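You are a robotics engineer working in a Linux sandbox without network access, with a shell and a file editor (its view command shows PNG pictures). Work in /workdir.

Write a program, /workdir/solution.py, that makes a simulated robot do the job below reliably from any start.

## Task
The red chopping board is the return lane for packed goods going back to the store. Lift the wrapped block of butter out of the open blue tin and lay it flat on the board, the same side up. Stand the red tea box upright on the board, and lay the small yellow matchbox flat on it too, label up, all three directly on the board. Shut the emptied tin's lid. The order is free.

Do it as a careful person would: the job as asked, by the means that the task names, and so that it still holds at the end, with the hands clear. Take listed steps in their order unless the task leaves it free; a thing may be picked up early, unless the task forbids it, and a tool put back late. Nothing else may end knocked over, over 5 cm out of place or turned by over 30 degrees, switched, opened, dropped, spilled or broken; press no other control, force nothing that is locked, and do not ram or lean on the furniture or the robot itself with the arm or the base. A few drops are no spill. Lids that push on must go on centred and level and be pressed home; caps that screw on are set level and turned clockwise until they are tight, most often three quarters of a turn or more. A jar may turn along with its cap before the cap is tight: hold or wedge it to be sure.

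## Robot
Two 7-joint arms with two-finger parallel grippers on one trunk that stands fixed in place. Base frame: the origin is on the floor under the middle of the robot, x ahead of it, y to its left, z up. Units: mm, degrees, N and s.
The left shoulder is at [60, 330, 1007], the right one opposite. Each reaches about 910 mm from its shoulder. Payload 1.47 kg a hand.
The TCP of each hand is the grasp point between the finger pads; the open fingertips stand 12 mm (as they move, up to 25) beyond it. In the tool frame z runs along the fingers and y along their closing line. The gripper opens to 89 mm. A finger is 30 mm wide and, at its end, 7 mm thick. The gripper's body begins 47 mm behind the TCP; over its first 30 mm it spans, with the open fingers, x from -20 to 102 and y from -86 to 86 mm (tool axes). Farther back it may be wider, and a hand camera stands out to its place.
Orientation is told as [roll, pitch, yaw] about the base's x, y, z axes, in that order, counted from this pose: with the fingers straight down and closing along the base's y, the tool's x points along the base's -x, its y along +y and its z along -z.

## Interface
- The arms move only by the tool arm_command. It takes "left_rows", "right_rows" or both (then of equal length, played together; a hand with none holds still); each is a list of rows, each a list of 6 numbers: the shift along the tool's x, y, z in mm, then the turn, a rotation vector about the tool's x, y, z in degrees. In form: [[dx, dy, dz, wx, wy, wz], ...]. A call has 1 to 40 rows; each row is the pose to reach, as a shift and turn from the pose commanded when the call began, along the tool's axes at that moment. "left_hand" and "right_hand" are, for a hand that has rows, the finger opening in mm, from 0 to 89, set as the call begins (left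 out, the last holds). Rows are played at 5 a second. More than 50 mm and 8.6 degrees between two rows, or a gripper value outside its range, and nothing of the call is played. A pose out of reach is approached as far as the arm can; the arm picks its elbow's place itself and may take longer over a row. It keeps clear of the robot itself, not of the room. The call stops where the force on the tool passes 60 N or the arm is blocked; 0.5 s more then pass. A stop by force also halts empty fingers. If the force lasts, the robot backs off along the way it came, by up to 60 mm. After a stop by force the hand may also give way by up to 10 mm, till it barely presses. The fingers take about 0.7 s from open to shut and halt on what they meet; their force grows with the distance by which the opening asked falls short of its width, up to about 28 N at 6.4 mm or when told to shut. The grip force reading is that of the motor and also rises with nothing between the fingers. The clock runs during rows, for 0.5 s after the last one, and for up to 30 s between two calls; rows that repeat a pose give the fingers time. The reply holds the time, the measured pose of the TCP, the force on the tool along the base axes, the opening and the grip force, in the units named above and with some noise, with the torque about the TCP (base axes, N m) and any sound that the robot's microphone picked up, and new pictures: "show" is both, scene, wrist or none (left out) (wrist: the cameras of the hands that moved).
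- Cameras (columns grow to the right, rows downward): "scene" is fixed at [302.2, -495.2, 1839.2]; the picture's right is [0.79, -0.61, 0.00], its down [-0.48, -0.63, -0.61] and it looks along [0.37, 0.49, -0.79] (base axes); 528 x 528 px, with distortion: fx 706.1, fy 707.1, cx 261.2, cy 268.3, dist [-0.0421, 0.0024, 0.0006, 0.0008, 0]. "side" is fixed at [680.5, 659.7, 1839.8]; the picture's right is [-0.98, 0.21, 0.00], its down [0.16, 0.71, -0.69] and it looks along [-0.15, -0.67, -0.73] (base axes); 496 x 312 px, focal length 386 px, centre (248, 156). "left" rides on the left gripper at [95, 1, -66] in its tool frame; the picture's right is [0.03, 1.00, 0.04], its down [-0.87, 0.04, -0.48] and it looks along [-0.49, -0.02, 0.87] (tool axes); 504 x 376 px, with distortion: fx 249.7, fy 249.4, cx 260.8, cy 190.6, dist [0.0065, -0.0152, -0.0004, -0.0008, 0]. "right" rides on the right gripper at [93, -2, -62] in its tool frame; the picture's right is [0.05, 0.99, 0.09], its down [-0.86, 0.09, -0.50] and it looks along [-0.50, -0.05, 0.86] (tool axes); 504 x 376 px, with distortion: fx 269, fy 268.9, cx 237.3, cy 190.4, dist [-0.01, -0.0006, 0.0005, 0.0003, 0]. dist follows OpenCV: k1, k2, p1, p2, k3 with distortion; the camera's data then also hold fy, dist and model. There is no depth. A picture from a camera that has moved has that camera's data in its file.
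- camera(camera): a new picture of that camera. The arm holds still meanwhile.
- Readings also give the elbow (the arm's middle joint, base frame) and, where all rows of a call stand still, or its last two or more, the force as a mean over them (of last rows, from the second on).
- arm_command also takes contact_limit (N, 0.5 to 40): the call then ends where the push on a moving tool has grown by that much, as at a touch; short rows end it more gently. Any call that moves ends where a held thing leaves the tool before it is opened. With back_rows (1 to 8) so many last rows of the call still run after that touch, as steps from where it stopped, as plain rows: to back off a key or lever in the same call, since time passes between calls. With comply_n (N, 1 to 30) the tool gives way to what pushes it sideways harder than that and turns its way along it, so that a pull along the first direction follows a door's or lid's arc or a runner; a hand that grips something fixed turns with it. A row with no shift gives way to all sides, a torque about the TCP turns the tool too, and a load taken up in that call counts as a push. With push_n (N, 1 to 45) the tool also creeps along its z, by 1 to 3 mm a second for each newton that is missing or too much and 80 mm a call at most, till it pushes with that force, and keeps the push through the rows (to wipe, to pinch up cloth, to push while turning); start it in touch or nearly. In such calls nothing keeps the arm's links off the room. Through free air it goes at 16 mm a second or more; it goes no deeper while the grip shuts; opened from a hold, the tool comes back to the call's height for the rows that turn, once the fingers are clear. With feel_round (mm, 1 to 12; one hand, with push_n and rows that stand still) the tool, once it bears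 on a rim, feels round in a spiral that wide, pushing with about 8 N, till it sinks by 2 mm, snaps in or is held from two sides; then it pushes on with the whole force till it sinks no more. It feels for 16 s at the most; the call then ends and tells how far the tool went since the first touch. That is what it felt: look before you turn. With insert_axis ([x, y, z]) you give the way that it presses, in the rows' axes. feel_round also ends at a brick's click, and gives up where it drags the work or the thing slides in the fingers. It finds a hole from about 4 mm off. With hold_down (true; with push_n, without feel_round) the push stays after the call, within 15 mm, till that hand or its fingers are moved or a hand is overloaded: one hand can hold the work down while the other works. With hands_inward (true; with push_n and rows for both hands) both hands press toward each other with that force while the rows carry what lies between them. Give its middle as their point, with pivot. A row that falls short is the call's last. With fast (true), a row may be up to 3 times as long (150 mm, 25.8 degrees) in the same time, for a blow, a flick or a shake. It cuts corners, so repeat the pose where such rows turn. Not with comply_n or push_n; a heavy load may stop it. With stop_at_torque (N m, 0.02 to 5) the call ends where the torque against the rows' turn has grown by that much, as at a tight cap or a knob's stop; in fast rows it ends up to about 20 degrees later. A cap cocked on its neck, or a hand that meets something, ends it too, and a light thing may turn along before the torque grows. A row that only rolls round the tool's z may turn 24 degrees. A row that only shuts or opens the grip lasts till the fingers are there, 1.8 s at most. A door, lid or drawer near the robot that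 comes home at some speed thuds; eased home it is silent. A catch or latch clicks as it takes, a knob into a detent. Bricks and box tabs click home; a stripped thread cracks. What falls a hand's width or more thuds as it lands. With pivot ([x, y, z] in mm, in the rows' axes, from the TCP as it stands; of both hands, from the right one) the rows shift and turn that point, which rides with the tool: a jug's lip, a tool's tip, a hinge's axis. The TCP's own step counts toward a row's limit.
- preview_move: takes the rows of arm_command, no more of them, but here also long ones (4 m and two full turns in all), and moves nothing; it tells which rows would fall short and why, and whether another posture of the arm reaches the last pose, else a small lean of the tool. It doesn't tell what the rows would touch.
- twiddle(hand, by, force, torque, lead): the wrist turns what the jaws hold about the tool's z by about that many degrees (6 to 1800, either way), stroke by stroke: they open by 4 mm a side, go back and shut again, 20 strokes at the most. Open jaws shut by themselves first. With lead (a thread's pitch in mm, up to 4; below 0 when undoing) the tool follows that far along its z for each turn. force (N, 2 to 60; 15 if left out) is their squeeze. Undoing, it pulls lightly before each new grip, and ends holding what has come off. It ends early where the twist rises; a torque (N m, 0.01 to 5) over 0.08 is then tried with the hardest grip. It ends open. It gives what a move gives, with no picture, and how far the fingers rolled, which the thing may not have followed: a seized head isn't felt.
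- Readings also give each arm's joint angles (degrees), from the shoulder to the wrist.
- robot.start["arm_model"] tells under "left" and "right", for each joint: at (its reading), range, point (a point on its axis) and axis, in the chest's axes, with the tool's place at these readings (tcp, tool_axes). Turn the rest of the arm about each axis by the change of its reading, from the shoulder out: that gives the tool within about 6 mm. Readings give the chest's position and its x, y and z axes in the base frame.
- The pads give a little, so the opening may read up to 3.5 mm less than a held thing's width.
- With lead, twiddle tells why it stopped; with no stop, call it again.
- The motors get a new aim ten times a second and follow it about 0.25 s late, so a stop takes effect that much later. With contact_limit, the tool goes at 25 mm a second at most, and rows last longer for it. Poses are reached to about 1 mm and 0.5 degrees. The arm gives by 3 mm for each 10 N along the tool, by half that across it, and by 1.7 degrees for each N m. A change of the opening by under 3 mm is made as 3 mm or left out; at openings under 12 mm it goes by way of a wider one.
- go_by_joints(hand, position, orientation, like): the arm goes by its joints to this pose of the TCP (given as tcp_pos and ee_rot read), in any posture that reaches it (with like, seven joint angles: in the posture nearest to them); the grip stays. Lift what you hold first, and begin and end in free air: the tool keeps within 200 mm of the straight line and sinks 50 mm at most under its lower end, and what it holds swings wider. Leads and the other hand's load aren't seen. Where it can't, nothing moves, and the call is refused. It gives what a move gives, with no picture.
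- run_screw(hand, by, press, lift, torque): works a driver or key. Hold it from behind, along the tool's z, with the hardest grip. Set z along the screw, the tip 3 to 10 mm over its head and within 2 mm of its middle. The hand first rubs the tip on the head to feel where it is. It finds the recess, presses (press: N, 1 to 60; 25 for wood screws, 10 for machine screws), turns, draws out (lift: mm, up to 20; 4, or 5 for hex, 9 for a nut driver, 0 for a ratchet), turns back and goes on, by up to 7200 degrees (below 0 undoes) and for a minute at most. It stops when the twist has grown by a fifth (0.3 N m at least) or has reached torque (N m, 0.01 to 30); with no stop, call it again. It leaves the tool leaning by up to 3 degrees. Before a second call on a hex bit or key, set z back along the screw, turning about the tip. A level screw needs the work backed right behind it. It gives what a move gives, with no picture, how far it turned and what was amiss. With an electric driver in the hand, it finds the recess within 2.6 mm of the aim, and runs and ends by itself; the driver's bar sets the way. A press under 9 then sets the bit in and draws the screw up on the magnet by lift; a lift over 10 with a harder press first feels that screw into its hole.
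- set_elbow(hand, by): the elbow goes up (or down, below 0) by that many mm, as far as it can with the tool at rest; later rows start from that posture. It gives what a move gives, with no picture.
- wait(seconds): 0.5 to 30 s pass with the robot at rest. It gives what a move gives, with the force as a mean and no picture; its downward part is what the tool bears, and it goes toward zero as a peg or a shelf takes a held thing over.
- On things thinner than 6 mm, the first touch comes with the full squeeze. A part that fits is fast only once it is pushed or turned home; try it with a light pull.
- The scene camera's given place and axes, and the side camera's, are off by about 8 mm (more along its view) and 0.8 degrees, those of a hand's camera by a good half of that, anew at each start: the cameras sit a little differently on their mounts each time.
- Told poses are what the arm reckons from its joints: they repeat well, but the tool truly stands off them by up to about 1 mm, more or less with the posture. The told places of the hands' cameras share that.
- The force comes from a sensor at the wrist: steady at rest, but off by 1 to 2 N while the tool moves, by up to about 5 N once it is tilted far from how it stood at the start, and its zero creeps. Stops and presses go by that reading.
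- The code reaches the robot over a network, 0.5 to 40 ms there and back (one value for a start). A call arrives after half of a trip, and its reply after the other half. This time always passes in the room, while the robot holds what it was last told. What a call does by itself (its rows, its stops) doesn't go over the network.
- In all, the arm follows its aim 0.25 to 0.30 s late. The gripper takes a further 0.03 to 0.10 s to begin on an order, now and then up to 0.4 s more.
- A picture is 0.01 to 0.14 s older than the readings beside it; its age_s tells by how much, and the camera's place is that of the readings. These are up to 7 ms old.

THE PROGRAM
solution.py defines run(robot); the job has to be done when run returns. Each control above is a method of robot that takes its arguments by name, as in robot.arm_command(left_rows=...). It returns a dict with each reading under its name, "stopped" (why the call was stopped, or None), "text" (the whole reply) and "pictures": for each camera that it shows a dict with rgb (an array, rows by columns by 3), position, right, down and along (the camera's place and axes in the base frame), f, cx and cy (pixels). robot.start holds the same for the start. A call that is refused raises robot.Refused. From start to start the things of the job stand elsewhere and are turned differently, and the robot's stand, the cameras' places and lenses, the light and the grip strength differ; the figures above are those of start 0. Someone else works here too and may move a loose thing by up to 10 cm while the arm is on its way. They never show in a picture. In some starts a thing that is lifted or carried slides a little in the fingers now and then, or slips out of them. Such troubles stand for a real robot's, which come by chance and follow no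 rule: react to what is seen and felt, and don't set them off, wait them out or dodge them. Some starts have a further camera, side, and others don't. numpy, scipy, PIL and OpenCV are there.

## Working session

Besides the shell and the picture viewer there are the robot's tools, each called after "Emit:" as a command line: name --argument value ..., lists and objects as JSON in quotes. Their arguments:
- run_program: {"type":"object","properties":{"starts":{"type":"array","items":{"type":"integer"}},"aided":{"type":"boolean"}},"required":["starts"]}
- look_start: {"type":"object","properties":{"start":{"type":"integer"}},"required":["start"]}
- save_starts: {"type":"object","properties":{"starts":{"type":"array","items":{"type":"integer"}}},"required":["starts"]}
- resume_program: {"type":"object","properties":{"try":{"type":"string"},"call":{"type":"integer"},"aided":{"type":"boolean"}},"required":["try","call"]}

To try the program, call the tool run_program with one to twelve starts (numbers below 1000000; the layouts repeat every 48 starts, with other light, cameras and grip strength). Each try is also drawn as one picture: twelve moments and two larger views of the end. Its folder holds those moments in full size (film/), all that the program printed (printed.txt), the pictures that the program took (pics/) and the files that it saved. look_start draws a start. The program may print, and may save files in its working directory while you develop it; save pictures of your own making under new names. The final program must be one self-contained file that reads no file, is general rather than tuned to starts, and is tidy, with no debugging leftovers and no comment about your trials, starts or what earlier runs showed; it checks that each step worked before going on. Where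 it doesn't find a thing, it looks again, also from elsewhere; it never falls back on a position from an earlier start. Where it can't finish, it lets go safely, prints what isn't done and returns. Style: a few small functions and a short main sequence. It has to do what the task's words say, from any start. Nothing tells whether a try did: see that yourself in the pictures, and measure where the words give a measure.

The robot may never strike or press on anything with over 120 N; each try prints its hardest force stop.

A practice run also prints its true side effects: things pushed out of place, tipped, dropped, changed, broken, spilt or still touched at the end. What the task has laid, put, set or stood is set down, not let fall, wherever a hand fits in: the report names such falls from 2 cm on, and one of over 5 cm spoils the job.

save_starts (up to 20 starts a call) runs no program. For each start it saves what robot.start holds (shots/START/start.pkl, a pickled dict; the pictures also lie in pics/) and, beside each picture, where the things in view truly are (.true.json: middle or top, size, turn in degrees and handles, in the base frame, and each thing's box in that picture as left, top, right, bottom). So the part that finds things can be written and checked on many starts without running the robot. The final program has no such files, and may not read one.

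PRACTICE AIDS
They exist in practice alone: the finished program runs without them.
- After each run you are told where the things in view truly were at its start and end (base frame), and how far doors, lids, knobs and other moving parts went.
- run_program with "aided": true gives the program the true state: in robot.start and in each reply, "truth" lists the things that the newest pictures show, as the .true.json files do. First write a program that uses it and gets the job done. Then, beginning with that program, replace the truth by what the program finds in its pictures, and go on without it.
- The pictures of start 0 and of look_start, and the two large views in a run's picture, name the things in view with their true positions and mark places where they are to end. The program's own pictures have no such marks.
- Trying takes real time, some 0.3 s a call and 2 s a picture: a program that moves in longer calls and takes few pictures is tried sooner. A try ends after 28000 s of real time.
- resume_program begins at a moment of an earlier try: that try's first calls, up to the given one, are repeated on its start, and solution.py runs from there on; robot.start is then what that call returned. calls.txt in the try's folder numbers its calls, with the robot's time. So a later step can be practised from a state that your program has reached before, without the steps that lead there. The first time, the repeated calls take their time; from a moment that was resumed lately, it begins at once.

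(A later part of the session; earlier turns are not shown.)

```bash
cd /workdir; cat src/c_arm.py src/b_world.py src/d_carry.py
```

```text
# ---------------------------------------------------------------- arms

def steps(way, speed=35):
    """One pose for each row along the waypoints. Going down is slow, to keep any knock soft."""
    poses = []
    for a, b in zip(way, way[1:]):
        count = max(np.linalg.norm((b - a)[:3]) / speed, (a[2] - b[2]) / 9, abs(b - a)[3:].sum() / 7)
        poses.extend(np.linspace(a, b, int(count) + 2)[1:])
    return np.array(poses)


class Arm:
    def __init__(self, world, name):
        self.world, self.robot, self.name = world, world.robot, name
        self.side = 1 if name == "left" else -1
        self.shoulder = np.array([60, 330 * self.side, 1007])
        self.opening = OPEN
        self.load = None  # points on the held thing, in tool axes
        self.finger_views, self.camera_shift = [], np.zeros(3)

    def read(self, key):
        return np.array(self.world.readings[f"{self.name}_{key}"])

    @property
    def pose(self):
        """The measured pose, its heading counted the way the last joint is wound."""
        pose = np.r_[self.read("tcp_pos"), self.read("ee_rot") + [0, 0, 180]]
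        wound = bearing(self.wrist(pose)) + self.side * self.read("joint angles")[6]
        pose[5] = wound + wrap(pose[5] - wound)
        return pose

    def wrist(self, poses):
        return backed(poses, 247)[..., :3] - self.shoulder

    def unwound(self, ways):
        """The same ways with headings that begin within the range of the last joint."""
        first = ways[..., :1, :]
        twist = first[..., 5] - bearing(self.wrist(first))
        return ways + (wrap(twist) - twist)[..., None] * np.eye(6)[5]

    def slack(self, poses):
        """How far (mm or degrees) the poses lie within the arm's limits."""
        wrist = self.wrist(poses)
        along = (wrist * tool_axes(poses)[..., 2]).sum(-1)
        across = np.sqrt((wrist ** 2).sum(-1) - along ** 2) - 76
        return np.min([642 - np.hypot(along, across), np.hypot(wrist[..., 0], wrist[..., 1]) - 150,
                       178 - abs(poses[..., 5] - bearing(wrist))], axis=0)

    def clear_ways(self, ways, opening, obstacles, margin, cost=0):
        """Yields cost, index and poses of the ways that are in reach and clear, the cheapest first."""
        ways = self.unwound(ways)
        slack = self.slack(ways).min(1)
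        cost = cost - np.minimum(slack, 30)
        order = np.flatnonzero(slack > 0)[np.argsort(cost[slack > 0])]
        for batch in np.array_split(order, len(order) // 100 + 1):
            for index in batch[is_clear(ways[batch], hand_shape(opening), obstacles, margin)]:
                if is_clear(steps(ways[index], 10)[None], hand_shape(opening), obstacles, margin):
                    yield cost[index], index, ways[index]

    def best_way(self, *arguments):
        for found in self.clear_ways(*arguments):
            return found
        raise Trouble(f"the {self.name} hand has no room or reach")

    def command(self, poses, **options):
        here = self.pose
        axes = tool_axes(here)
        turns = Rotation.from_matrix(axes.T @ tool_axes(poses)).as_rotvec(degrees=True)
        options[f"{self.name}_rows"] = np.c_[(poses[:, :3] - here[:3]) @ axes, turns].tolist()
        self.world.readings = self.robot.arm_command(**options)
        return self.world.readings["stopped"]

    def move(self, *way, speed=35):
        """Goes through the waypoints, and raises Trouble if the hand does not get there."""
        poses = steps([self.pose, *way], speed)
        for first in range(0, len(poses), 24):
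            part = poses[first:first + 24]
            stopped = self.command(part)
            miss = self.pose - part[-1]
            if stopped or np.linalg.norm(miss[:3]) > 10 or abs(wrap(miss[3:])).max() > 5:
                raise Trouble(stopped or f"the {self.name} hand did not reach its pose")

    def feel(self, goal, limit=3):
        """Goes straight to the goal but stops at a touch. Returns the distance that was left."""
        for _ in range(6):
            here = self.pose
            poses = steps([here, goal], 5)
            stopped = self.command(poses[:40], contact_limit=limit)
            if np.linalg.norm((self.pose - here)[:3]) < 1.5 if stopped else len(poses) <= 40:
                break
        return np.linalg.norm((self.pose - goal)[:3])

    def grip(self, opening):
        if opening != self.opening:
            self.opening = opening
            self.command(np.array([self.pose] * 5), **{f"{self.name}_hand": opening})
        return self.read("grip_width")

    def rise(self, height):
        self.move(shifted(self.pose, UP * height), speed=15)

    def travel(self, goal, obstacles, opening=None):
        """Goes to the goal by the shortest of many ways that is in reach and clear of the obstacles."""
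        start, goal = ends = np.r_[[self.pose], self.unwound(goal[None])]
        shape = hand_shape(self.opening)
        shape = shape if self.load is None else np.r_[shape, self.load]
        obstacles = obstacles + [arm.body() for arm in self.world.arms if arm is not self]
        margins = np.minimum((20, 8), clearance(ends, shape, obstacles).min() - 1)
        slack = min(0, self.slack(ends).min() - 1)
        detour = rng.uniform(0, 0.5, (600, 2, 1)) * (ends[::-1] - ends)
        detour[..., :3] += rng.uniform([-220, -180, 0], [60, 180, 260], (600, 2, 3))
        detour[::2, :, 2] = 0
        vias = ends + np.linspace(0, 1, 600)[:, None, None] * detour
        floor = self.world.counter + 190 * (self.load is None and np.linalg.norm((goal - start)[:2]) > 120)
        vias[::3, :, 2] = np.maximum(vias[::3, :, 2], floor)
        ways = np.array([[start, *pair, goal] for pair in vias])
        lengths = np.linalg.norm(np.diff(ways[..., :3], axis=1) * [1, 1, 4], axis=2).sum(1)
        for margin, way in product(margins, ways[np.lexsort((lengths, vias[..., 2].min(1) < floor))]):
            poses = steps(way, 15)
            if self.slack(poses).min() > slack and is_clear(poses[None], shape, obstacles, margin):
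                self.move(*way[1:], speed=35 if self.load is None else 20)
                return self.grip(self.opening if opening is None else opening)
        raise Trouble(f"no clear way for the {self.name} hand")

    def park(self):
        goal = np.array([430, 350 * self.side, 1240, 0, 45, -15 * self.side])
        if np.linalg.norm(self.pose - goal) > 10:
            self.travel(goal, self.world.obstacles(), OPEN)

    def take_over(self):
        """Sends the other hand out of the way."""
        for arm in self.world.arms:
            if arm is not self:
                arm.park()

    def body(self):
        """A box round the hand, for the other arm to keep clear of."""
        pose = self.pose
        return Box(pose[:3] + tool_axes(pose) @ [25, 0, -135], pose[5], (170, 180, 330), -pose[4])

    def look(self):
        picture = self.world.picture(self.name)
        if self.opening == OPEN and len(self.finger_views) < 5:
            self.finger_views.append((View(picture), self.pose))
            self.camera_shift = camera_shift(self.finger_views)
        return View(picture, self)

    def spot(self, name):
        """Finds a thing with the hand's camera. Returns how far it is from where it was expected."""
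        return self.world.locate(name, [self.look()])


def best_arm(world, ways, obstacles, margin, cost):
    """The arm that has the cheapest clear way with open fingers, and that way. The other arm makes room."""
    options = [(price, arm, way) for arm in world.arms
               for price, _, way in islice(arm.clear_ways(ways, OPEN, obstacles, margin, cost), 1)]
    if not options:
        raise Trouble("no hand has room or reach")
    _, arm, way = min(options, key=lambda option: option[0] + np.linalg.norm(option[1].wrist(option[2][0])) / 20)
    arm.take_over()
    return arm, way


# ---------------------------------------------------------------- what is known of the room

class World:
    def __init__(self, robot):
        self.robot, self.readings = robot, robot.start
        self.arms = [Arm(self, "left"), Arm(self, "right")]
        self.counter = 900  # the usual height of a kitchen counter, until it has been touched
        self.things = {"counter": Box((self.counter - 500) * UP, 0, (4000, 4000, 1000))}
        self.tin_home = None  # where the tin stood before it was drawn forward
        self.views = []

    def obstacles(self, *without):
        return [box for name, box in self.things.items() if name not in without]

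    def picture(self, camera):
        return self.robot.camera(camera=camera)["pictures"][camera]

    def locate(self, name, views):
        """Finds a thing in the views. Returns how far it is from where it was expected."""
        place, score = consensus(self, views, name)
        if score < SURE[name]:
            raise Trouble(f"the {name} is not to be seen")
        box = resting(self, name, place)
        expected = self.things.get(name, box)
        self.things[name] = replace(box, yaw=expected.yaw + wrap(box.yaw - expected.yaw, 180))
        if name == "tin":
            self.things["lid"] = lid_box(box, place[3].clip(0, 105))
        return np.linalg.norm(self.things[name].corners() - expected.corners(), axis=1).max()

    def look_over(self, name):
        """A view of a thing and its surroundings, from a little elsewhere each time."""
        place, _ = consensus(self, self.views, name)
        back, aside, turn = rng.uniform((100, 40, -30), (380, 160, 30), (60, 3)).T
        position = resting(self, "board", place).point(0, aside, 365) - back[:, None] * direction(place[2] + turn)
        poses = make_pose(position, 0, 15 + back / 10, place[2] + turn)
        arm, way = best_arm(self, from_above(poses, 1), self.obstacles(), 40, abs(back - 330) / 5 + abs(turn) / 3)
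        arm.travel(way[0], self.obstacles(), OPEN)
        return arm.look()

    def survey(self):
        self.views = [View(self.picture(camera)) for camera in self.robot.start["pictures"]]
        for name in ("tin", "board"):
            self.views.append(self.look_over(name))
        self.locate_all()

    def locate_all(self):
        for name in ("tin", "board", "tea box", "matchbox"):
            self.locate(name, self.views)
        tin, board = self.things["tin"], self.things["board"]
        try:
            self.locate("butter", self.views)
        except Trouble:  # the walls of the tin may hide it; it is looked for there before it is taken
            if self.things["lid"].pitch < 45:
                raise
            self.things["butter"] = resting(self, "butter", np.r_[tin.centre[:2], tin.yaw])
        if cup := find_cup(self, self.views):
            self.things["cup"] = cup
        foot = np.r_[(self.tin_home or tin).centre[:2], self.counter]  # the shelf begins about over the tin
        yaw = board.yaw + np.clip(wrap(bearing(board.point(-50, 0) - foot) - 90 - board.yaw, 180), -12, 12)
        self.things.setdefault("shelf", Box(foot + 300 * direction(yaw) + (SHELF + 300) * UP, yaw, (600, 2000, 600)))
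        self.things["counter"].centre[2] = self.counter - 500


# ---------------------------------------------------------------- carrying

def free_spots(world, name, halt_cost):
    """Places for a thing and their costs: on the board, or before it as a halt on the way there."""
    board, size = world.things["board"], SIZES[name]
    x, y, turn = grid(range(-190, 21, 15), range(-150, 151, 15), range(0, 360, 15))
    spots = Box(board.point(x, y, (size[2] - board.size[2]) / 2), board.yaw + turn, size)
    margin = inset(spots, board)
    on_board = margin > 18
    beside = board.local(spots.corners())[..., 0].max(1) < -board.size[0] / 2 - 15
    spots.centre[on_board, 2] += board.size[2]
    space = room(spots, world.obstacles(name, "counter", "board"))
    astray = abs(y + LANES[name] * np.sign(board.local(world.things["tin"].centre)[1]))
    cost = np.where(on_board, astray + 0.2 * abs(x + 40) + np.maximum(30 - margin, 0), halt_cost + 0.1 * astray)
    usable = (on_board | beside) & (space > 25)
    return spots.pick(usable), (cost - 0.5 * np.minimum(space, 90))[usable]


def set_down_way(world, arm, name, hold, spots, costs):
    """Cost, place and way for setting down the thing, when it is held at that pose."""
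    poses = carried(hold, world.things[name], spots)
    aslant = abs(np.sin(np.radians(spots.yaw - bearing(spots.centre - arm.shoulder))))
    ways = np.stack([shifted(poses, UP * (LIFT - 12)), poses, backed(poses, 75)], 1)
    cost, index, way = arm.best_way(ways, LOOSE[name], world.obstacles(name, "counter", "board"), 11, costs + 15 * aslant)
    return cost, spots.pick(index), way


def choose_grasp(world, name, halt_cost):
    """The arm and the way to take a thing by its long sides that lead to the best place for it."""
    box, spots, options = world.things[name], free_spots(world, name, halt_cost), []
    pitch, flip = grid((0, 15, 30, 45), (0, 180))
    half, (cos, sin, _) = box.size[2] / 2, direction(pitch).T
    height = np.maximum(half - 42 * cos + 15.5 * sin, (3 if name == "matchbox" else 14) + 15.5 * sin - half)
    holds = tips_at(box.point(np.where(flip, -10, 10) * sin, 0, height), 0, pitch, box.yaw + flip, box.size[1])
    ways = np.stack([backed(holds, 72 + half / 2), holds, shifted(holds, UP * LIFT)], 1)
    for arm in world.arms:
        for cost, index, way in arm.clear_ways(ways, LOOSE[name], world.obstacles(name, "counter", "board"), 8, abs(pitch - 20) / 2):
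            with suppress(Trouble):
                options.append((cost + set_down_way(world, arm, name, way[1], *spots)[0], arm, way))
    if not options:
        raise Trouble(f"no hand has room or reach to carry the {name}")
    return min(options, key=lambda option: option[0])[1:]


def close_on(world, arm, name):
    """Closes the fingers on a thing, which lines it up with them."""
    box, pose = world.things[name], arm.pose
    for opening in range(GRIPS[name], GRIPS[name] - 3, -1):
        arm.grip(opening + 4)
        squeeze = box.size[1] - arm.grip(opening)
        if arm.read("gripper_force") > 4 or squeeze > 3.5:
            break
    axes = tool_axes(pose)
    centre = box.centre - axes[:, 1] * ((box.centre - pose[:3]) @ axes[:, 1])
    world.things[name] = Box(centre, box.yaw + wrap(pose[5] - box.yaw, 180), box.size)
    arm.load = (world.things[name].edge_points() - pose[:3]) @ axes
    if squeeze < -4 or arm.read("gripper_force") < 1:
        raise Trouble(f"the fingers did not close on the {name}")
    return pose


def pick_up(world, name, halt_cost):
    """Takes a thing from the counter or the board. Returns the arm and the pose of its hold."""
    for _ in range(4):
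        arm, way = choose_grasp(world, name, halt_cost)
        box = world.things[name]
        arm.take_over()
        arm.travel(way[0], world.obstacles(), OPEN)
        if arm.spot(name) < 25:
            way = carried(way, box, world.things[name])
            arm.move(way[0])
            arm.grip(LOOSE[name])
            if arm.feel(way[1]) < 4 and arm.spot(name) < 15:
                hold = close_on(world, arm, name)
                arm.rise(LIFT)
                return arm, hold
            arm.move(way[0], speed=15)
            arm.spot(name)
    raise Trouble(f"the fingers did not get round the {name}")


def put_down(world, arm, name, hold, halt_cost):
    """Sets the held thing down until it touches, lets go and looks where it stands."""
    _, spot, way = set_down_way(world, arm, name, hold, *free_spots(world, name, halt_cost))
    arm.travel(way[0], world.obstacles(name))
    if arm.feel(shifted(way[1], -20 * UP)) < 2:
        raise Trouble(f"the {name} did not touch down")
    arm.load = None
    arm.grip(LOOSE[name])
    world.things[name] = spot
    arm.move(backed(arm.pose, 75), speed=15)
    arm.grip(OPEN)
    arm.spot(name)


def on_board(world, name):
    return inset(world.things[name], world.things["board"]) > 5


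def bring_to_board(world, name):
    for halt_cost in (70, 500, 500):
        if not on_board(world, name):
            arm, hold = lift_butter(world) if name == "butter" and butter_in_tin(world) else pick_up(world, name, halt_cost)
            put_down(world, arm, name, hold, halt_cost)
    if not on_board(world, name):
        raise Trouble(f"the {name} did not get onto the board")
```

```bash
cd /workdir; cat src/e_tin.py src/f_butter.py src/g_main.py
```

```text
# ---------------------------------------------------------------- the tin

def tin_arm(world):
    arm = min(world.arms, key=lambda arm: np.linalg.norm(world.things["tin"].centre - arm.shoulder))
    arm.take_over()
    return arm


def inspect_tin(world, arm):
    """Looks straight down at the tin, and updates it, its lid and what lies in it."""
    for _ in range(3):
        tin = world.things["tin"]
        back = np.arange(0, 100, 10)
        poses = make_pose(tin.point(-55 - back, 0, 140), 0, 34 + back / 4, tin.yaw)
        arm.travel(arm.best_way(from_above(poses, 1), OPEN, world.obstacles(), 15, back)[2][1], world.obstacles(), OPEN)
        views, full = [arm.look()], butter_in_tin(world)
        if world.locate("tin", views) < 25:
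            if full:
                world.locate("butter", views)
            return world.things["tin"]
    raise Trouble("the tin does not stay in its place")


def move_tin(world, shift):
    for name in ["lid", "tin"] + ["butter"] * butter_in_tin(world):
        world.things[name] = replace(world.things[name], centre=world.things[name].centre + shift)


def pull_needed(world, arm):
    """How far the tin has to come forward to be clear of the shelf and in reach of an upright hand."""
    centre = world.things["tin"].centre
    return max(np.linalg.norm((centre - arm.shoulder)[:2]) - 605, 75 - world.things["shelf"].distance(centre + 600 * UP))


def pull_tin(world, arm):
    """Pinches a side wall and draws the tin forward."""
    tin, length = world.things["tin"], pull_needed(world, arm)
    side, x, pitch, turn = grid((-1, 1), (-25, -10, 5), (25, 35, 45), (0, -15, 15, -30, 30))
    pinch = make_pose(tin.point(x, side * (tin.size[1] - WALL) / 2, tin.size[2] / 2 - 3), 0, pitch, tin.yaw)
    pulls = -length * direction(tin.yaw + turn)
    space = room(Box(tin.centre + pulls, tin.yaw, tin.size), world.obstacles("counter", "tin", "lid", "butter"))
    cost = abs(turn) / 3 + abs(x + 10) / 5 - 5 * np.minimum(space, 15)
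    _, index, way = arm.best_way(from_above(pinch, 55), 30, world.obstacles(), 4, cost)
    if space[index] < 0:
        raise Trouble("there is no room before the tin")
    arm.travel(way[0], world.obstacles(), 30)
    if arm.feel(way[1]) > 4:
        raise Trouble("the hand did not get over the tin's wall")
    arm.grip(0)
    world.tin_home = world.tin_home or tin
    arm.move(shifted(arm.pose, pulls[index]), speed=8)
    move_tin(world, pulls[index])
    arm.grip(30)
    arm.rise(55)


def sweep_lid(world, arm, angles, radii, heights):
    """Leads the outer fingertip of a hand that leans over the tin along the lid's arc."""
    tin = world.things["tin"]
    tips = np.array([lid_point(tin, *place) for place in zip(angles, radii, heights)])
    ways = []
    for side in (1, -1):
        poses = tips_at(tips + 35 * side * direction(tin.yaw + 90), 35 * side, 0, tin.yaw + 90 * side, 60)
        poses = shifted(poses, -30 * side * tool_axes(poses)[..., 1])
        ways.append([backed(poses[0], 50), *poses])
    way = arm.best_way(np.array(ways), 60, world.obstacles("tin", "lid", "butter"), 10)[2]
    arm.travel(way[0], world.obstacles(), 60)
    if arm.feel(way[1]) > 5:
        raise Trouble("the hand met the edge of the lid")
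    arm.move(*way[2:], speed=8)
    world.things["lid"] = lid_box(tin, angles[-1])


def open_lid(world, arm):
    sweep_lid(world, arm, (world.things["lid"].pitch, 101), (105, 105), (-25, -10))
    arm.move(backed(arm.pose, 50))


def shut_lid(world):
    arm = tin_arm(world)
    for _ in range(3):
        inspect_tin(world, arm)
        angle = world.things["lid"].pitch
        if angle < 2:
            return
        angles = np.linspace(angle, 0, 8)
        sweep_lid(world, arm, angles, 110 + 0.08 * angles, 10 + 0.2 * angles)
        arm.feel(shifted(arm.pose, -25 * UP), limit=10)
        arm.rise(60)
    raise Trouble("the lid does not stay shut")


def push_tin_back(world):
    """Pushes the tin back to where it stood, with both fingers on its front."""
    arm = tin_arm(world)
    for _ in range(3):
        tin, home = inspect_tin(world, arm), world.tin_home
        if home is None or np.linalg.norm(tin.centre - home.centre) < 25:
            return
        pitch = np.array([35, 25, 15])
        touch = tips_at(tin.point(-tin.size[0] / 2 - 13, 0, -10), 0, pitch, tin.yaw, OPEN)
        before = shifted(touch, -15 * direction(tin.yaw))
        ways = np.stack([shifted(before, 90 * UP), before, touch, carried(touch, tin, home)], 1)
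        way = arm.best_way(ways, OPEN, world.obstacles("tin", "lid", "butter"), 5, -pitch)[2]
        arm.travel(way[0], world.obstacles())
        if arm.feel(way[1]) > 5:
            raise Trouble("the hand met something before the tin")
        arm.move(*way[2:], speed=6)
        move_tin(world, home.centre - tin.centre)
        arm.move(backed(arm.pose, 60))
    raise Trouble("the tin did not go back to its place")


# ---------------------------------------------------------------- the butter in the tin
# The hand fits round the butter only when it lies near the middle of the tin, along a diagonal,
# so a fingertip first pushes it there. A place of the butter is (x, y, turn in radians) in the
# axes of the tin, and points in those axes are complex numbers.

BUTTER, INSIDE = np.divide(SIZES["butter"][:2], 2), np.divide(SIZES["tin"][:2], 2) - WALL
M=dict(f=0.5,w=0.4,g=54)


def butter_in_tin(world):
    return bool(abs(world.things["tin"].local(world.things["butter"].centre))[:2].max() < 70)


def awkwardness(places):
    """Below 1 where the fingers get round the butter."""
    offset = (places[..., 0] + 1j * places[..., 1]) / np.exp(1j * places[..., 2])
    askew = abs(abs(wrap(np.degrees(places[..., 2]), 180)) - 37)
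    return abs(offset.imag) / 12 + askew / 21 + (abs(offset.real) - 10).clip(0) / 12


def depths(places, points):
    """The points in the axes of the butter, and how deep they lie under its ends and its sides."""
    local = (points - (places[..., :1] + 1j * places[..., 1:2])) * np.exp(-1j * places[..., 2:])
    return local, BUTTER[0] - abs(local.real), BUTTER[1] - abs(local.imag)


def shove(lever, normal, depth, drag, friction):
    """How the butter gives way to a contact that reaches that deep into it and drags along it."""
    gyration=M['g']
    lever, depth, drag = lever / normal / gyration, depth.clip(0), (drag / normal).imag
    a, b = -lever.imag, lever.real
    rub = ((1 + a * a) * drag - a * b * depth) / np.maximum((1 + b * b) * depth - a * b * drag, 1e-6)
    rub = rub.clip(-friction, friction)
    push = depth / np.maximum(1 + a * (a + b * rub), 0.5)
    shift = push * (1 + 1j * rub) * normal
    return np.stack([shift.real, shift.imag, push * (a + b * rub) / gyration], -1)


def slide(places, points, step):
    """Where the butter gets to after a small step of the fingertip's points, and how far it is jammed."""
    each, moved = np.arange(len(places)), np.zeros_like(places)
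    for _ in range(3):
        now = places + moved
        local, end, side = depths(now, points)
        deepest, turn = (each, np.minimum(end, side).argmax(1)), np.exp(1j * now[:, 2])
        local, end, side = local[deepest], end[deepest], side[deepest]
        normal = -np.where(end < side, np.copysign(1, local.real), 1j * np.copysign(1, local.imag))
        contacts = [(local * turn, normal * turn, np.minimum(end, side), step, M['f'])]
        for axis, unit in enumerate((1, 1j)):
            out = np.copysign(1, now[:, axis]) * unit
            corner = (np.copysign(BUTTER[0], (out / turn).real) + 1j * np.copysign(BUTTER[1], (out / turn).imag)) * turn
            contacts.append((corner, -out, abs(now[:, axis]) + (corner / out).real - INSIDE[axis], 0, M['w']))
        for lever, normal, depth, drag, friction in contacts:
            moved += shove(lever, normal, depth, drag - moved[:, 0] - 1j * (moved[:, 1] + moved[:, 2] * lever), friction)
    return places + moved, np.minimum(end, side)


def roll_out(places, tips, count=16):
    """The places along strokes, given by the fingertip's points at both ends; NaN from a jam on."""
    step, found = (tips[:, 1] - tips[:, 0]) / count, [places]
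    for number in range(1, count + 1):
        places, jam = slide(found[-1], tips[:, 0] + number * step, step[:, 0])
        found.append(np.where(jam[:, None] < 1.2, places, np.nan))
    return np.stack(found[1:], 1)


def strokes(world, arm, opening, lean):
    """Ways for strokes just under the butter's top that keep off the tin, and their fingertip's points.

    The fingers are either shut, or one of them stays outside the wall.
    """
    tin, shape, ways, tips = world.things["tin"], hand_shape(opening), [], []
    level, scan = world.things["butter"].top - tin.centre[2] - 8, np.arange(-66, 67, 2)
    for roll, pitch, heading, side in rng.uniform((-lean, -10, 0, -1), (lean, lean, 360, 1), (1500, 4)):
        x, y = grid((-15.5, -5, 5, 15.5), (0 if opening else -7, 7))
        ends = np.c_[x, np.sign(side) * (opening / 2 + y), np.full(8, linkage(opening)[1])]
        pose = np.array([0, 0, 0, roll, max(pitch, 0), heading])
        axes = tool_axes(pose)
        pose[:3] = level * UP - axes @ ends.mean(0)
        points = pose[:3] + shape @ axes.T
        points = points[points[:, 2] < tin.size[2] / 2 + 4, :2]
        free = abs(abs(points + scan[:, None, None]) - INSIDE - WALL / 2).min(1) > 5
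        if free.any(0).all():
            wanted = rng.uniform(-66, 66, (12, 2, 2, 1))
            shifts = np.insert(scan[(abs(wanted - scan) + 999 * ~free.T).argmin(-1)], 2, 0, -1)
            ways.extend(carried(shifted(pose, shifts), Box(0 * UP, 0, tin.size), tin))
            tips.extend((pose[:3] + shifts[..., None, :] + (ends - 3 * UP) @ axes.T) @ [1, 1j, 0])
    ways, tips = arm.unwound(np.array(ways)), np.array(tips)
    length = abs(tips[:, 1, 0] - tips[:, 0, 0])
    usable = (length > 10) & (length < 55) & (arm.slack(shifted(ways, 85 * UP)).min(1) > 3)
    usable[usable] = is_clear(ways[usable], shape, world.obstacles("butter"), 3)
    return np.full(usable.sum(), opening), ways[usable], tips[usable]


def plan_push(place, tips):
    """The stroke, and the share of it, that begins the best series of up to three pushes."""
    places, costs, firsts, best = place[None], np.zeros(1), None, (np.inf, None)
    for _ in range(3):
        state, stroke = rng.integers((len(places), len(tips)), size=(80000, 2)).T
        gap = -np.minimum(*depths(places[state], tips[stroke, 0])[1:]).max(1)
        state, stroke = np.unique(np.c_[state, stroke][(gap > 3.5) & (gap < 14)], axis=0).T
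        ends = roll_out(places[state], tips[stroke])
        push, step = np.nonzero(abs((ends - places[state, None]) / [4, 4, 0.07]).max(-1) > 1)
        if len(push) == 0:
            break
        firsts = np.c_[stroke[push], (step + 1) / ends.shape[1]] if firsts is None else firsts[state[push]]
        places = ends[push, step]
        costs = costs[state[push]] + 0.2 + 0.08 * awkwardness(places)
        order = np.argsort(costs + awkwardness(places).clip(0.25))
        best = min(best, (costs[order[0]] + max(awkwardness(places[order[0]]), 0.25), tuple(firsts[order[0]])))
        if best[0] < costs.min() + 0.45:
            break
        distinct = order[np.sort(np.unique(np.round(places[order] / [5, 5, 0.1]), axis=0, return_index=True)[1])[:100]]
        places, costs, firsts = places[distinct], costs[distinct], firsts[distinct]
    if best[1] is None:
        raise Trouble("no finger gets down beside the butter")
    return int(best[1][0]), best[1][1]


def push_butter(world, arm):
    tin, butter = world.things["tin"], world.things["butter"]
    openings, ways, tips = map(np.concatenate, zip(strokes(world, arm, 0, 32), strokes(world, arm, 46, 18)))
    place=np.r_[tin.local(butter.centre)[:2], np.radians(butter.yaw - tin.yaw)]
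    index, share = plan_push(place, tips)
    start, end = ways[index]
    rec=dict(place=place,tips=tips[index],share=share,opening=openings[index],way=ways[index],tin=tin,butter=butter,pred=roll_out(place[None],tips[index][None])[0,round(share*16)-1]); world.robot.moves.append((-1,rec))
    arm.travel(shifted(start, UP * 85), world.obstacles(), int(openings[index]))
    rec['left']=arm.feel(start); rec['p0']=arm.pose; f0=arm.read('ft_force'); rec['f']=f0*0
    if rec['left'] < 3:
        arm.move(start + share * (end - start), speed=3)
        rec['p1']=arm.pose; rec['f']=arm.read('ft_force')-f0
        arm.move(arm.pose + min(1, 2 / np.linalg.norm((end - start)[:2])) * (start - end))
    say('   push o%d %s len %.0f left %.1f F %s pred %s %.0f'%(openings[index],wrap(start[3:]-[0,0,tin.yaw]),share*np.linalg.norm((end-start)[:2]),rec['left'],rec['f'],rec['pred'][:2],wrap(np.degrees(rec['pred'][2]),180)))
    arm.rise(85)


def grasp_butter(world, arm):
    """Takes hold of the butter if there is room for the hand, and returns the pose of the hold."""
    tin, butter = world.things["tin"], world.things["butter"]
    x, y, twist, flip, pitch = grid(range(-12, 13, 4), range(-4, 5, 2), range(-12, 13, 4), (0, 180), (0, 7, 14))
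    held = Box(butter.point(x, y) - x[:, None] * direction(butter.yaw + twist), butter.yaw + twist, butter.size)
    fits, cost = inset(held, tin) > WALL - 1, abs(x) / 2 + abs(y) + abs(twist) / 3 - 0.4 * pitch
    for opening, margin in ((70, 4), (68, 2.5), (64, 2.5)):
        holds = tips_at(butter.point(x, y, 2 - pitch.clip(0, 8)), 0, pitch, butter.yaw + flip + twist, opening)
        for _, _, way in arm.clear_ways(from_above(holds[fits], 98), opening, world.obstacles(), margin, cost[fits]):
            arm.travel(way[0], world.obstacles(), opening)
            if arm.feel(way[1]) > 4:
                raise Trouble("the hand met something on its way to the butter")
            return close_on(world, arm, "butter")


def lift_butter(world):
    """Makes room round the butter and lifts it out of the tin. Returns the arm and the pose of its hold."""
    arm = tin_arm(world)
    for _ in range(16):
        inspect_tin(world, arm)
        if pull_needed(world, arm) > 20:
            pull_tin(world, arm)
        elif world.things["lid"].pitch < 96:
            open_lid(world, arm)
        elif (hold := grasp_butter(world, arm)) is not None:
            arm.rise(world.things["tin"].size[2] + 15)
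            return arm, hold
        else:
            push_butter(world, arm)
    raise Trouble("the fingers find no room round the butter")


# ---------------------------------------------------------------- the job

def touch_board(world):
    """Finds the height of the counter by touching the board."""
    board = world.things["board"]
    y, turn = grid(range(-120, 121, 20), range(-60, 61, 20))
    ways = from_above(tips_at(board.point(-65, y, 6), 0, 35, board.yaw + turn, OPEN), 70)
    arm, way = best_arm(world, ways, world.obstacles("board", "counter"), 35, abs(y) / 20 + abs(turn) / 5)
    arm.travel(way[0], world.obstacles(), OPEN)
    if not 1 < arm.feel(shifted(way[1], -25 * UP), limit=4) < 55:
        raise Trouble("the hand did not find the top of the board")
    lowest = (arm.pose[2] + hand_shape(OPEN) @ tool_axes(arm.pose)[2]).min()
    world.counter = lowest - board.size[2]
    arm.rise(70)
    world.locate_all()


def clear_hands(world):
    """Sets down whatever is held, lets go and parks both hands."""
    for arm in world.arms:
        with suppress(Trouble, world.robot.Refused):
            if arm.load is not None and arm.read("gripper_force") > 1:
                arm.feel(shifted(arm.pose, (world.counter + 25 - arm.pose[2]) * UP))
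            if arm.load is not None or arm.read("gripper_force") > 5 and arm.read("grip_width") > 1:
                arm.grip(min(OPEN, int(arm.read("grip_width")) + 16))
            arm.load = None
            if arm.pose[2] < world.counter + 160:
                arm.rise(min(100, world.counter + 165 - arm.pose[2]))
        with suppress(Trouble, world.robot.Refused):
            arm.park()


def attempt(world, step, *arguments):
    """Does a step; after trouble it clears the hands, looks round and tries again."""
    for _ in range(4):
        try:
            step(world, *arguments)
            return True
        except (Trouble, world.robot.Refused) as trouble:
            print(f"{step.__name__}: {trouble}")
            clear_hands(world)
            with suppress(Trouble):
                world.survey()
    return False


def left_undone(world):
    undone = [f"the {name} is not on the board" for name in GRIPS if not on_board(world, name)]
    if world.things["lid"].pitch > 2:
        undone.append("the lid is not shut")
    if world.tin_home and np.linalg.norm(world.things["tin"].centre - world.tin_home.centre) > 40:
        undone.append("the tin is not back in its place")
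    return undone


def run(robot):
    world = World(robot)
    if not (attempt(world, World.survey) and attempt(world, touch_board)):
        print("Nothing is done: the things were not found.")
        return
    for _ in range(2):
        for name in ("tea box", "matchbox", "butter"):
            attempt(world, bring_to_board, name)
        if not butter_in_tin(world):
            attempt(world, shut_lid)
        attempt(world, push_tin_back)
        clear_hands(world)
        attempt(world, World.survey)
        if not left_undone(world):
            print("Done.")
            return
    print("Not done:", "; ".join(left_undone(world)))
```

```bash
cd /workdir; cat dev/aided.sh dev/aid.py dev/w1.py dev/off.py dev/t6.py dev/x1.py dev/sub.py; ls dev runs
```

```text
#!/bin/bash
cd /workdir; cat src/a_geo.py src/b_see.py src/c_arm.py src/b_world.py src/d_carry.py src/e_tin.py src/f_butter.py src/g_main.py > dev/clean.py
cat dev/clean.py dev/aid.py dev/w1.py "$@" > solution.py; python -c "import ast;ast.parse(open('solution.py').read())"

# ======== practice aid: truth instead of vision, logging
import pickle
np.set_printoptions(precision=1,suppress=True,linewidth=200)
class Spy:
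    def __init__(s,robot): s.r=robot; s.start=robot.start; s.Refused=robot.Refused; s.K={}; s.log=[]; s.moves=[]; s.n=0; s.last=robot.start; s.note(robot.start,'start')
    def note(s,r,n):
        for t in r.get('truth',[]) or []: s.K[t['name']]=t
        for c,p in (r.get('pictures') or {}).items(): s.log.append((n,c,dict(p,rgb=cv2.imencode('.jpg',np.array(p['rgb']),[1,98,cv2.IMWRITE_JPEG_SAMPLING_FACTOR,cv2.IMWRITE_JPEG_SAMPLING_FACTOR_444])[1]),r.get('truth'),dict(s.K),{k:v for k,v in s.last.items() if k.startswith(('left_','right_'))}))
        if r.get('heard'): say('   heard',r['heard'])
    def __getattr__(s,n):
        def f(**kw):
            r=getattr(s.r,n)(**kw); s.n+=1; s.note(r,n)
            if 'left_tcp_pos' in r: s.last=r; s.moves.append((s.n,{k:v for k,v in r.items() if k not in('pictures','text','truth')}))
            return r
        return f
    def fresh(s):
        for c in ('scene','side','right','left'):
            tr=s.r.camera(camera=c).get('truth',[]) or []
            for t in tr: s.K[t['name']]=t
            if {'butter','pantry tin lid'}<={t['name'] for t in tr}: return
        print('stale')
    def box(s,name):
        if name in('tin','lid'):
            L=s.K['pantry tin lid']; yaw=float(bearing(np.array(L['axis']))-90); tin=Box(np.array(L['pivot'])-65*direction(yaw)-52*UP,yaw,SIZES['tin'],hollow=True)
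            return tin if name=='tin' else lid_box(tin,L['now'])
        t=s.K.get({'board':'chopping board','cup':'mate cup'}.get(name,name))
        if t is None: return None
        return Box(np.array(t['centre'],float),wrap(t['yaw'],180),SIZES[name])
    def rel(s,tag=''):
        tin,b=s.box('tin'),s.box('butter')
        print(tag,'butter',tin.local(b.centre)[:2],'%.0f'%wrap(b.yaw-tin.yaw,180),'tin',tin.centre[:2],'%.0f'%tin.yaw,'lid %.0f'%s.box('lid').pitch)

# ---- logging of the vision against the truth
LOG=open('trace.txt','w')
def say(*a): print(*a,file=LOG,flush=True)
_loc=World.locate
def _locate(s,name,views):
    try: d=_loc(s,name,views)
    except Trouble: say('   see %s FAILED %.2f'%(name,_last[0])); raise
    b=s.things[name]; t=s.robot.box(name) if s.robot.K else None; o='   see %s #%d s%.2f moved %.0f'%(name,len(s.robot.log)-1,_last[0],d)
    if t is not None:
        e=np.linalg.norm((b.centre-t.centre)[:2]); o+=' err %s %.1f'%(b.centre-t.centre,wrap(b.yaw-t.yaw,180))
        if name=='tin': o+=' lid %.0f/%.0f'%(s.things['lid'].pitch,s.robot.box('lid').pitch)
        if e>8 or abs(wrap(b.yaw-t.yaw,180))>8: o+=' BAD'
    if name=='butter' and butter_in_tin(s): o+=' rel %s %.0f'%(s.things['tin'].local(b.centre)[:2],wrap(b.yaw-s.things['tin'].yaw,180))
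    say(o); return d
World.locate=_locate
_con=consensus; _last=[0]
def consensus(*a):
    r=_con(*a); _last[0]=r[1]; return r
_fc=find_cup
def find_cup(w,v):
    r=_fc(w,v); say('   cup',r and r.centre,'%.2f'%getattr(w,'cupvotes',0)); return r
def _tr(f):
    def g(*a,**k):
        if a[0].robot.n>MAXCALLS: raise SystemExit('too long')
        r=f(*a,**k)
        if r is not False and not (r is None and f.__name__=='grasp_butter'): say(f.__name__,*[x.name if isinstance(x,Arm) else x for x in a if isinstance(x,(str,Arm))],'t=%.0f call %d'%(a[0].readings['time_s'],a[0].robot.n))
        return r
    g.__name__=f.__name__; return g
for _n in 'touch_board pick_up put_down pull_tin open_lid push_butter centre_butter grasp_butter shut_lid push_tin_back clear_hands'.split():
    if _n in globals(): globals()[_n]=_tr(globals()[_n])
_co=close_on
def close_on(w,arm,name):
    try: return _co(w,arm,name)
    finally: say('   grip',name,arm.opening,arm.read('grip_width'),arm.read('gripper_force'))
MAXCALLS=600
_run=run
def run(robot):
    spy=Spy(robot)
    try: _run(spy)
    finally: pickle.dump(spy.log,open('log.pkl','wb')); pickle.dump(spy.moves,open('moves.pkl','wb')); print('t=%.0f calls %d'%(spy.last['time_s'],spy.n))
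import os; os.environ["OMP_NUM_THREADS"]=os.environ["OPENBLAS_NUM_THREADS"]="1"
import sys,time,multiprocessing as mp; sys.path.insert(0,'/workdir/dev')
from truth import *
src=''.join(open('/workdir/src/'+f).read() for f in ('a_geo.py','b_see.py','c_arm.py','b_world.py','d_carry.py','e_tin.py','f_butter.py','g_main.py'))
open('/tmp/all.py','w').write(src)
exec(compile(src,'/tmp/all.py','exec')); exec(open('/workdir/dev/aid.py').read())
cv2.setNumThreads(1)
def say(*a): pass
class FArm(Arm):
    pose=None
    def command(s,poses,**o):
        s.pose=poses[-1].copy(); s.world.rows+=len(poses)
    def feel(s,goal,limit=3):
        d=20 if s.load is not None else 0
        s.pose=shifted(goal,UP*d); return d
    def read(s,k): return {'grip_width':s.opening+2,'gripper_force':10,'ft_force':np.zeros(3)}[k]
    def look(s): return None
def mkworld(s):
    class R: pass
    r=R(); r.start=load(s); r.Refused=KeyError; r.start['truth']=list(truth(s).values()); spy=Spy(r); w=World(spy)
    for n in ('board','tin','lid','butter','tea box','matchbox','cup'):
        if spy.box(n) is not None: w.things[n]=spy.box(n)
    b=w.things['board']; b.yaw=w.things['tin'].yaw+wrap(b.yaw-w.things['tin'].yaw,180)
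    w.counter=b.centre[2]-6; w.rows=0; poses=[a.pose for a in w.arms]
    w.arms=[FArm(w,'left'),FArm(w,'right')]
    for a,p in zip(w.arms,poses): a.pose=p
    w.locate=lambda *a:0; w.views=[View(p) for p in r.start['pictures'].values()]; w.locate_all(); w.views=[]
    return w
exec(open('/workdir/dev/off.py').read())
def go(st):
    w=mkworld(st); t0=time.time(); del w.things['tea box']; arm=tin_arm(w); out=[]
    try:
        if pull_needed(w,arm)>20: pull_tin(w,arm)
        tin=w.things['tin']; w.things['lid']=lid_box(tin,100)
        for k in range(8):
            b=w.things['butter']; out.append('(%.0f,%.0f,%.0f)'%(*tin.local(b.centre)[:2],wrap(b.yaw-tin.yaw,180)))
            inspect_tin(w,arm)
            if grasp_butter(w,arm) is not None: break
            push_butter(w,arm); r=w.robot.moves[-1][1]; p=r['pred']; out.append('o%d'%r['opening'])
            w.things['butter']=Box(tin.point(p[0],p[1],-28),tin.yaw+np.degrees(p[2]),b.size)
    except Trouble as e: out.append('TROUBLE %s'%e)
    return ' '.join([str(st),*out,'%.0fs'%(time.time()-t0)])
with mp.Pool(2) as pool:
    for o in pool.imap(go,list(map(int,sys.argv[1:])) or [s for s in range(36) if s!=7]): print(o,flush=True)
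def _run(robot):
    world=World(robot)
    if attempt(world,World.survey) and attempt(world,touch_board):
        for n in('tea box','matchbox'): attempt(world,bring_to_board,n)
        arm=tin_arm(world)
        for _ in range(4):
            inspect_tin(world,arm)
            if pull_needed(world,arm)>20: pull_tin(world,arm)
            elif world.things['lid'].pitch<96: open_lid(world,arm)
            else: break
def sub(f,*pairs):
    f=f if '/' in f else '/workdir/src/'+f
    s=open(f).read()
    for a,b in pairs:
        assert s.count(a)==1,(f,a,s.count(a)); s=s.replace(a,b)
    open(f,'w').write(s)
dev:
a.png
aid.py
aided.sh
cam.py
clean.py
data.py
e1.py
e2.py
e3.py
e4.py
e5.py
e6.py
e7.py
e8.py
e9.py
g1.py
g2.py
g3.py
g4.py
lib.py
logs.py
m0.png
m1.png
m2.png
mont.py
off.py
out.sh
show.py
src_old1
src_old2
stats.py
sub.py
t1.py
t2.py
t3.py
t4.py
t5.py
t6.py
truth.py
v0.py
v1.py
v10.py
v11.py
v2.py
v3.py
v4.py
v5.py
v6.py
v7.py
v8.py
v9.py
w0.py
w1.py
x1.py

runs:
003_start0
004_start0
005_start0
006_start20
006_start3
007_start20
007_start3
008_start31
009_start11
010_start25
011_start25
012_start0
012_start10
012_start23
012_start27
013_start10
013_start11
014_start10
014_start11
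015_start10
015_start11
016_start11
016_start14
016_start19
016_start20
016_start27
016_start3
016_start34
016_start8
017_start27
018_start0
019_start0
020_start0
021_start0
022_start0
023_start0
024_start1
024_start10
024_start11
024_start19
024_start2
024_start31
025_start1
026_start1
027_start1
028_start20
028_start25
028_start27
029_start0
030_start27
031_start19
031_start2
```

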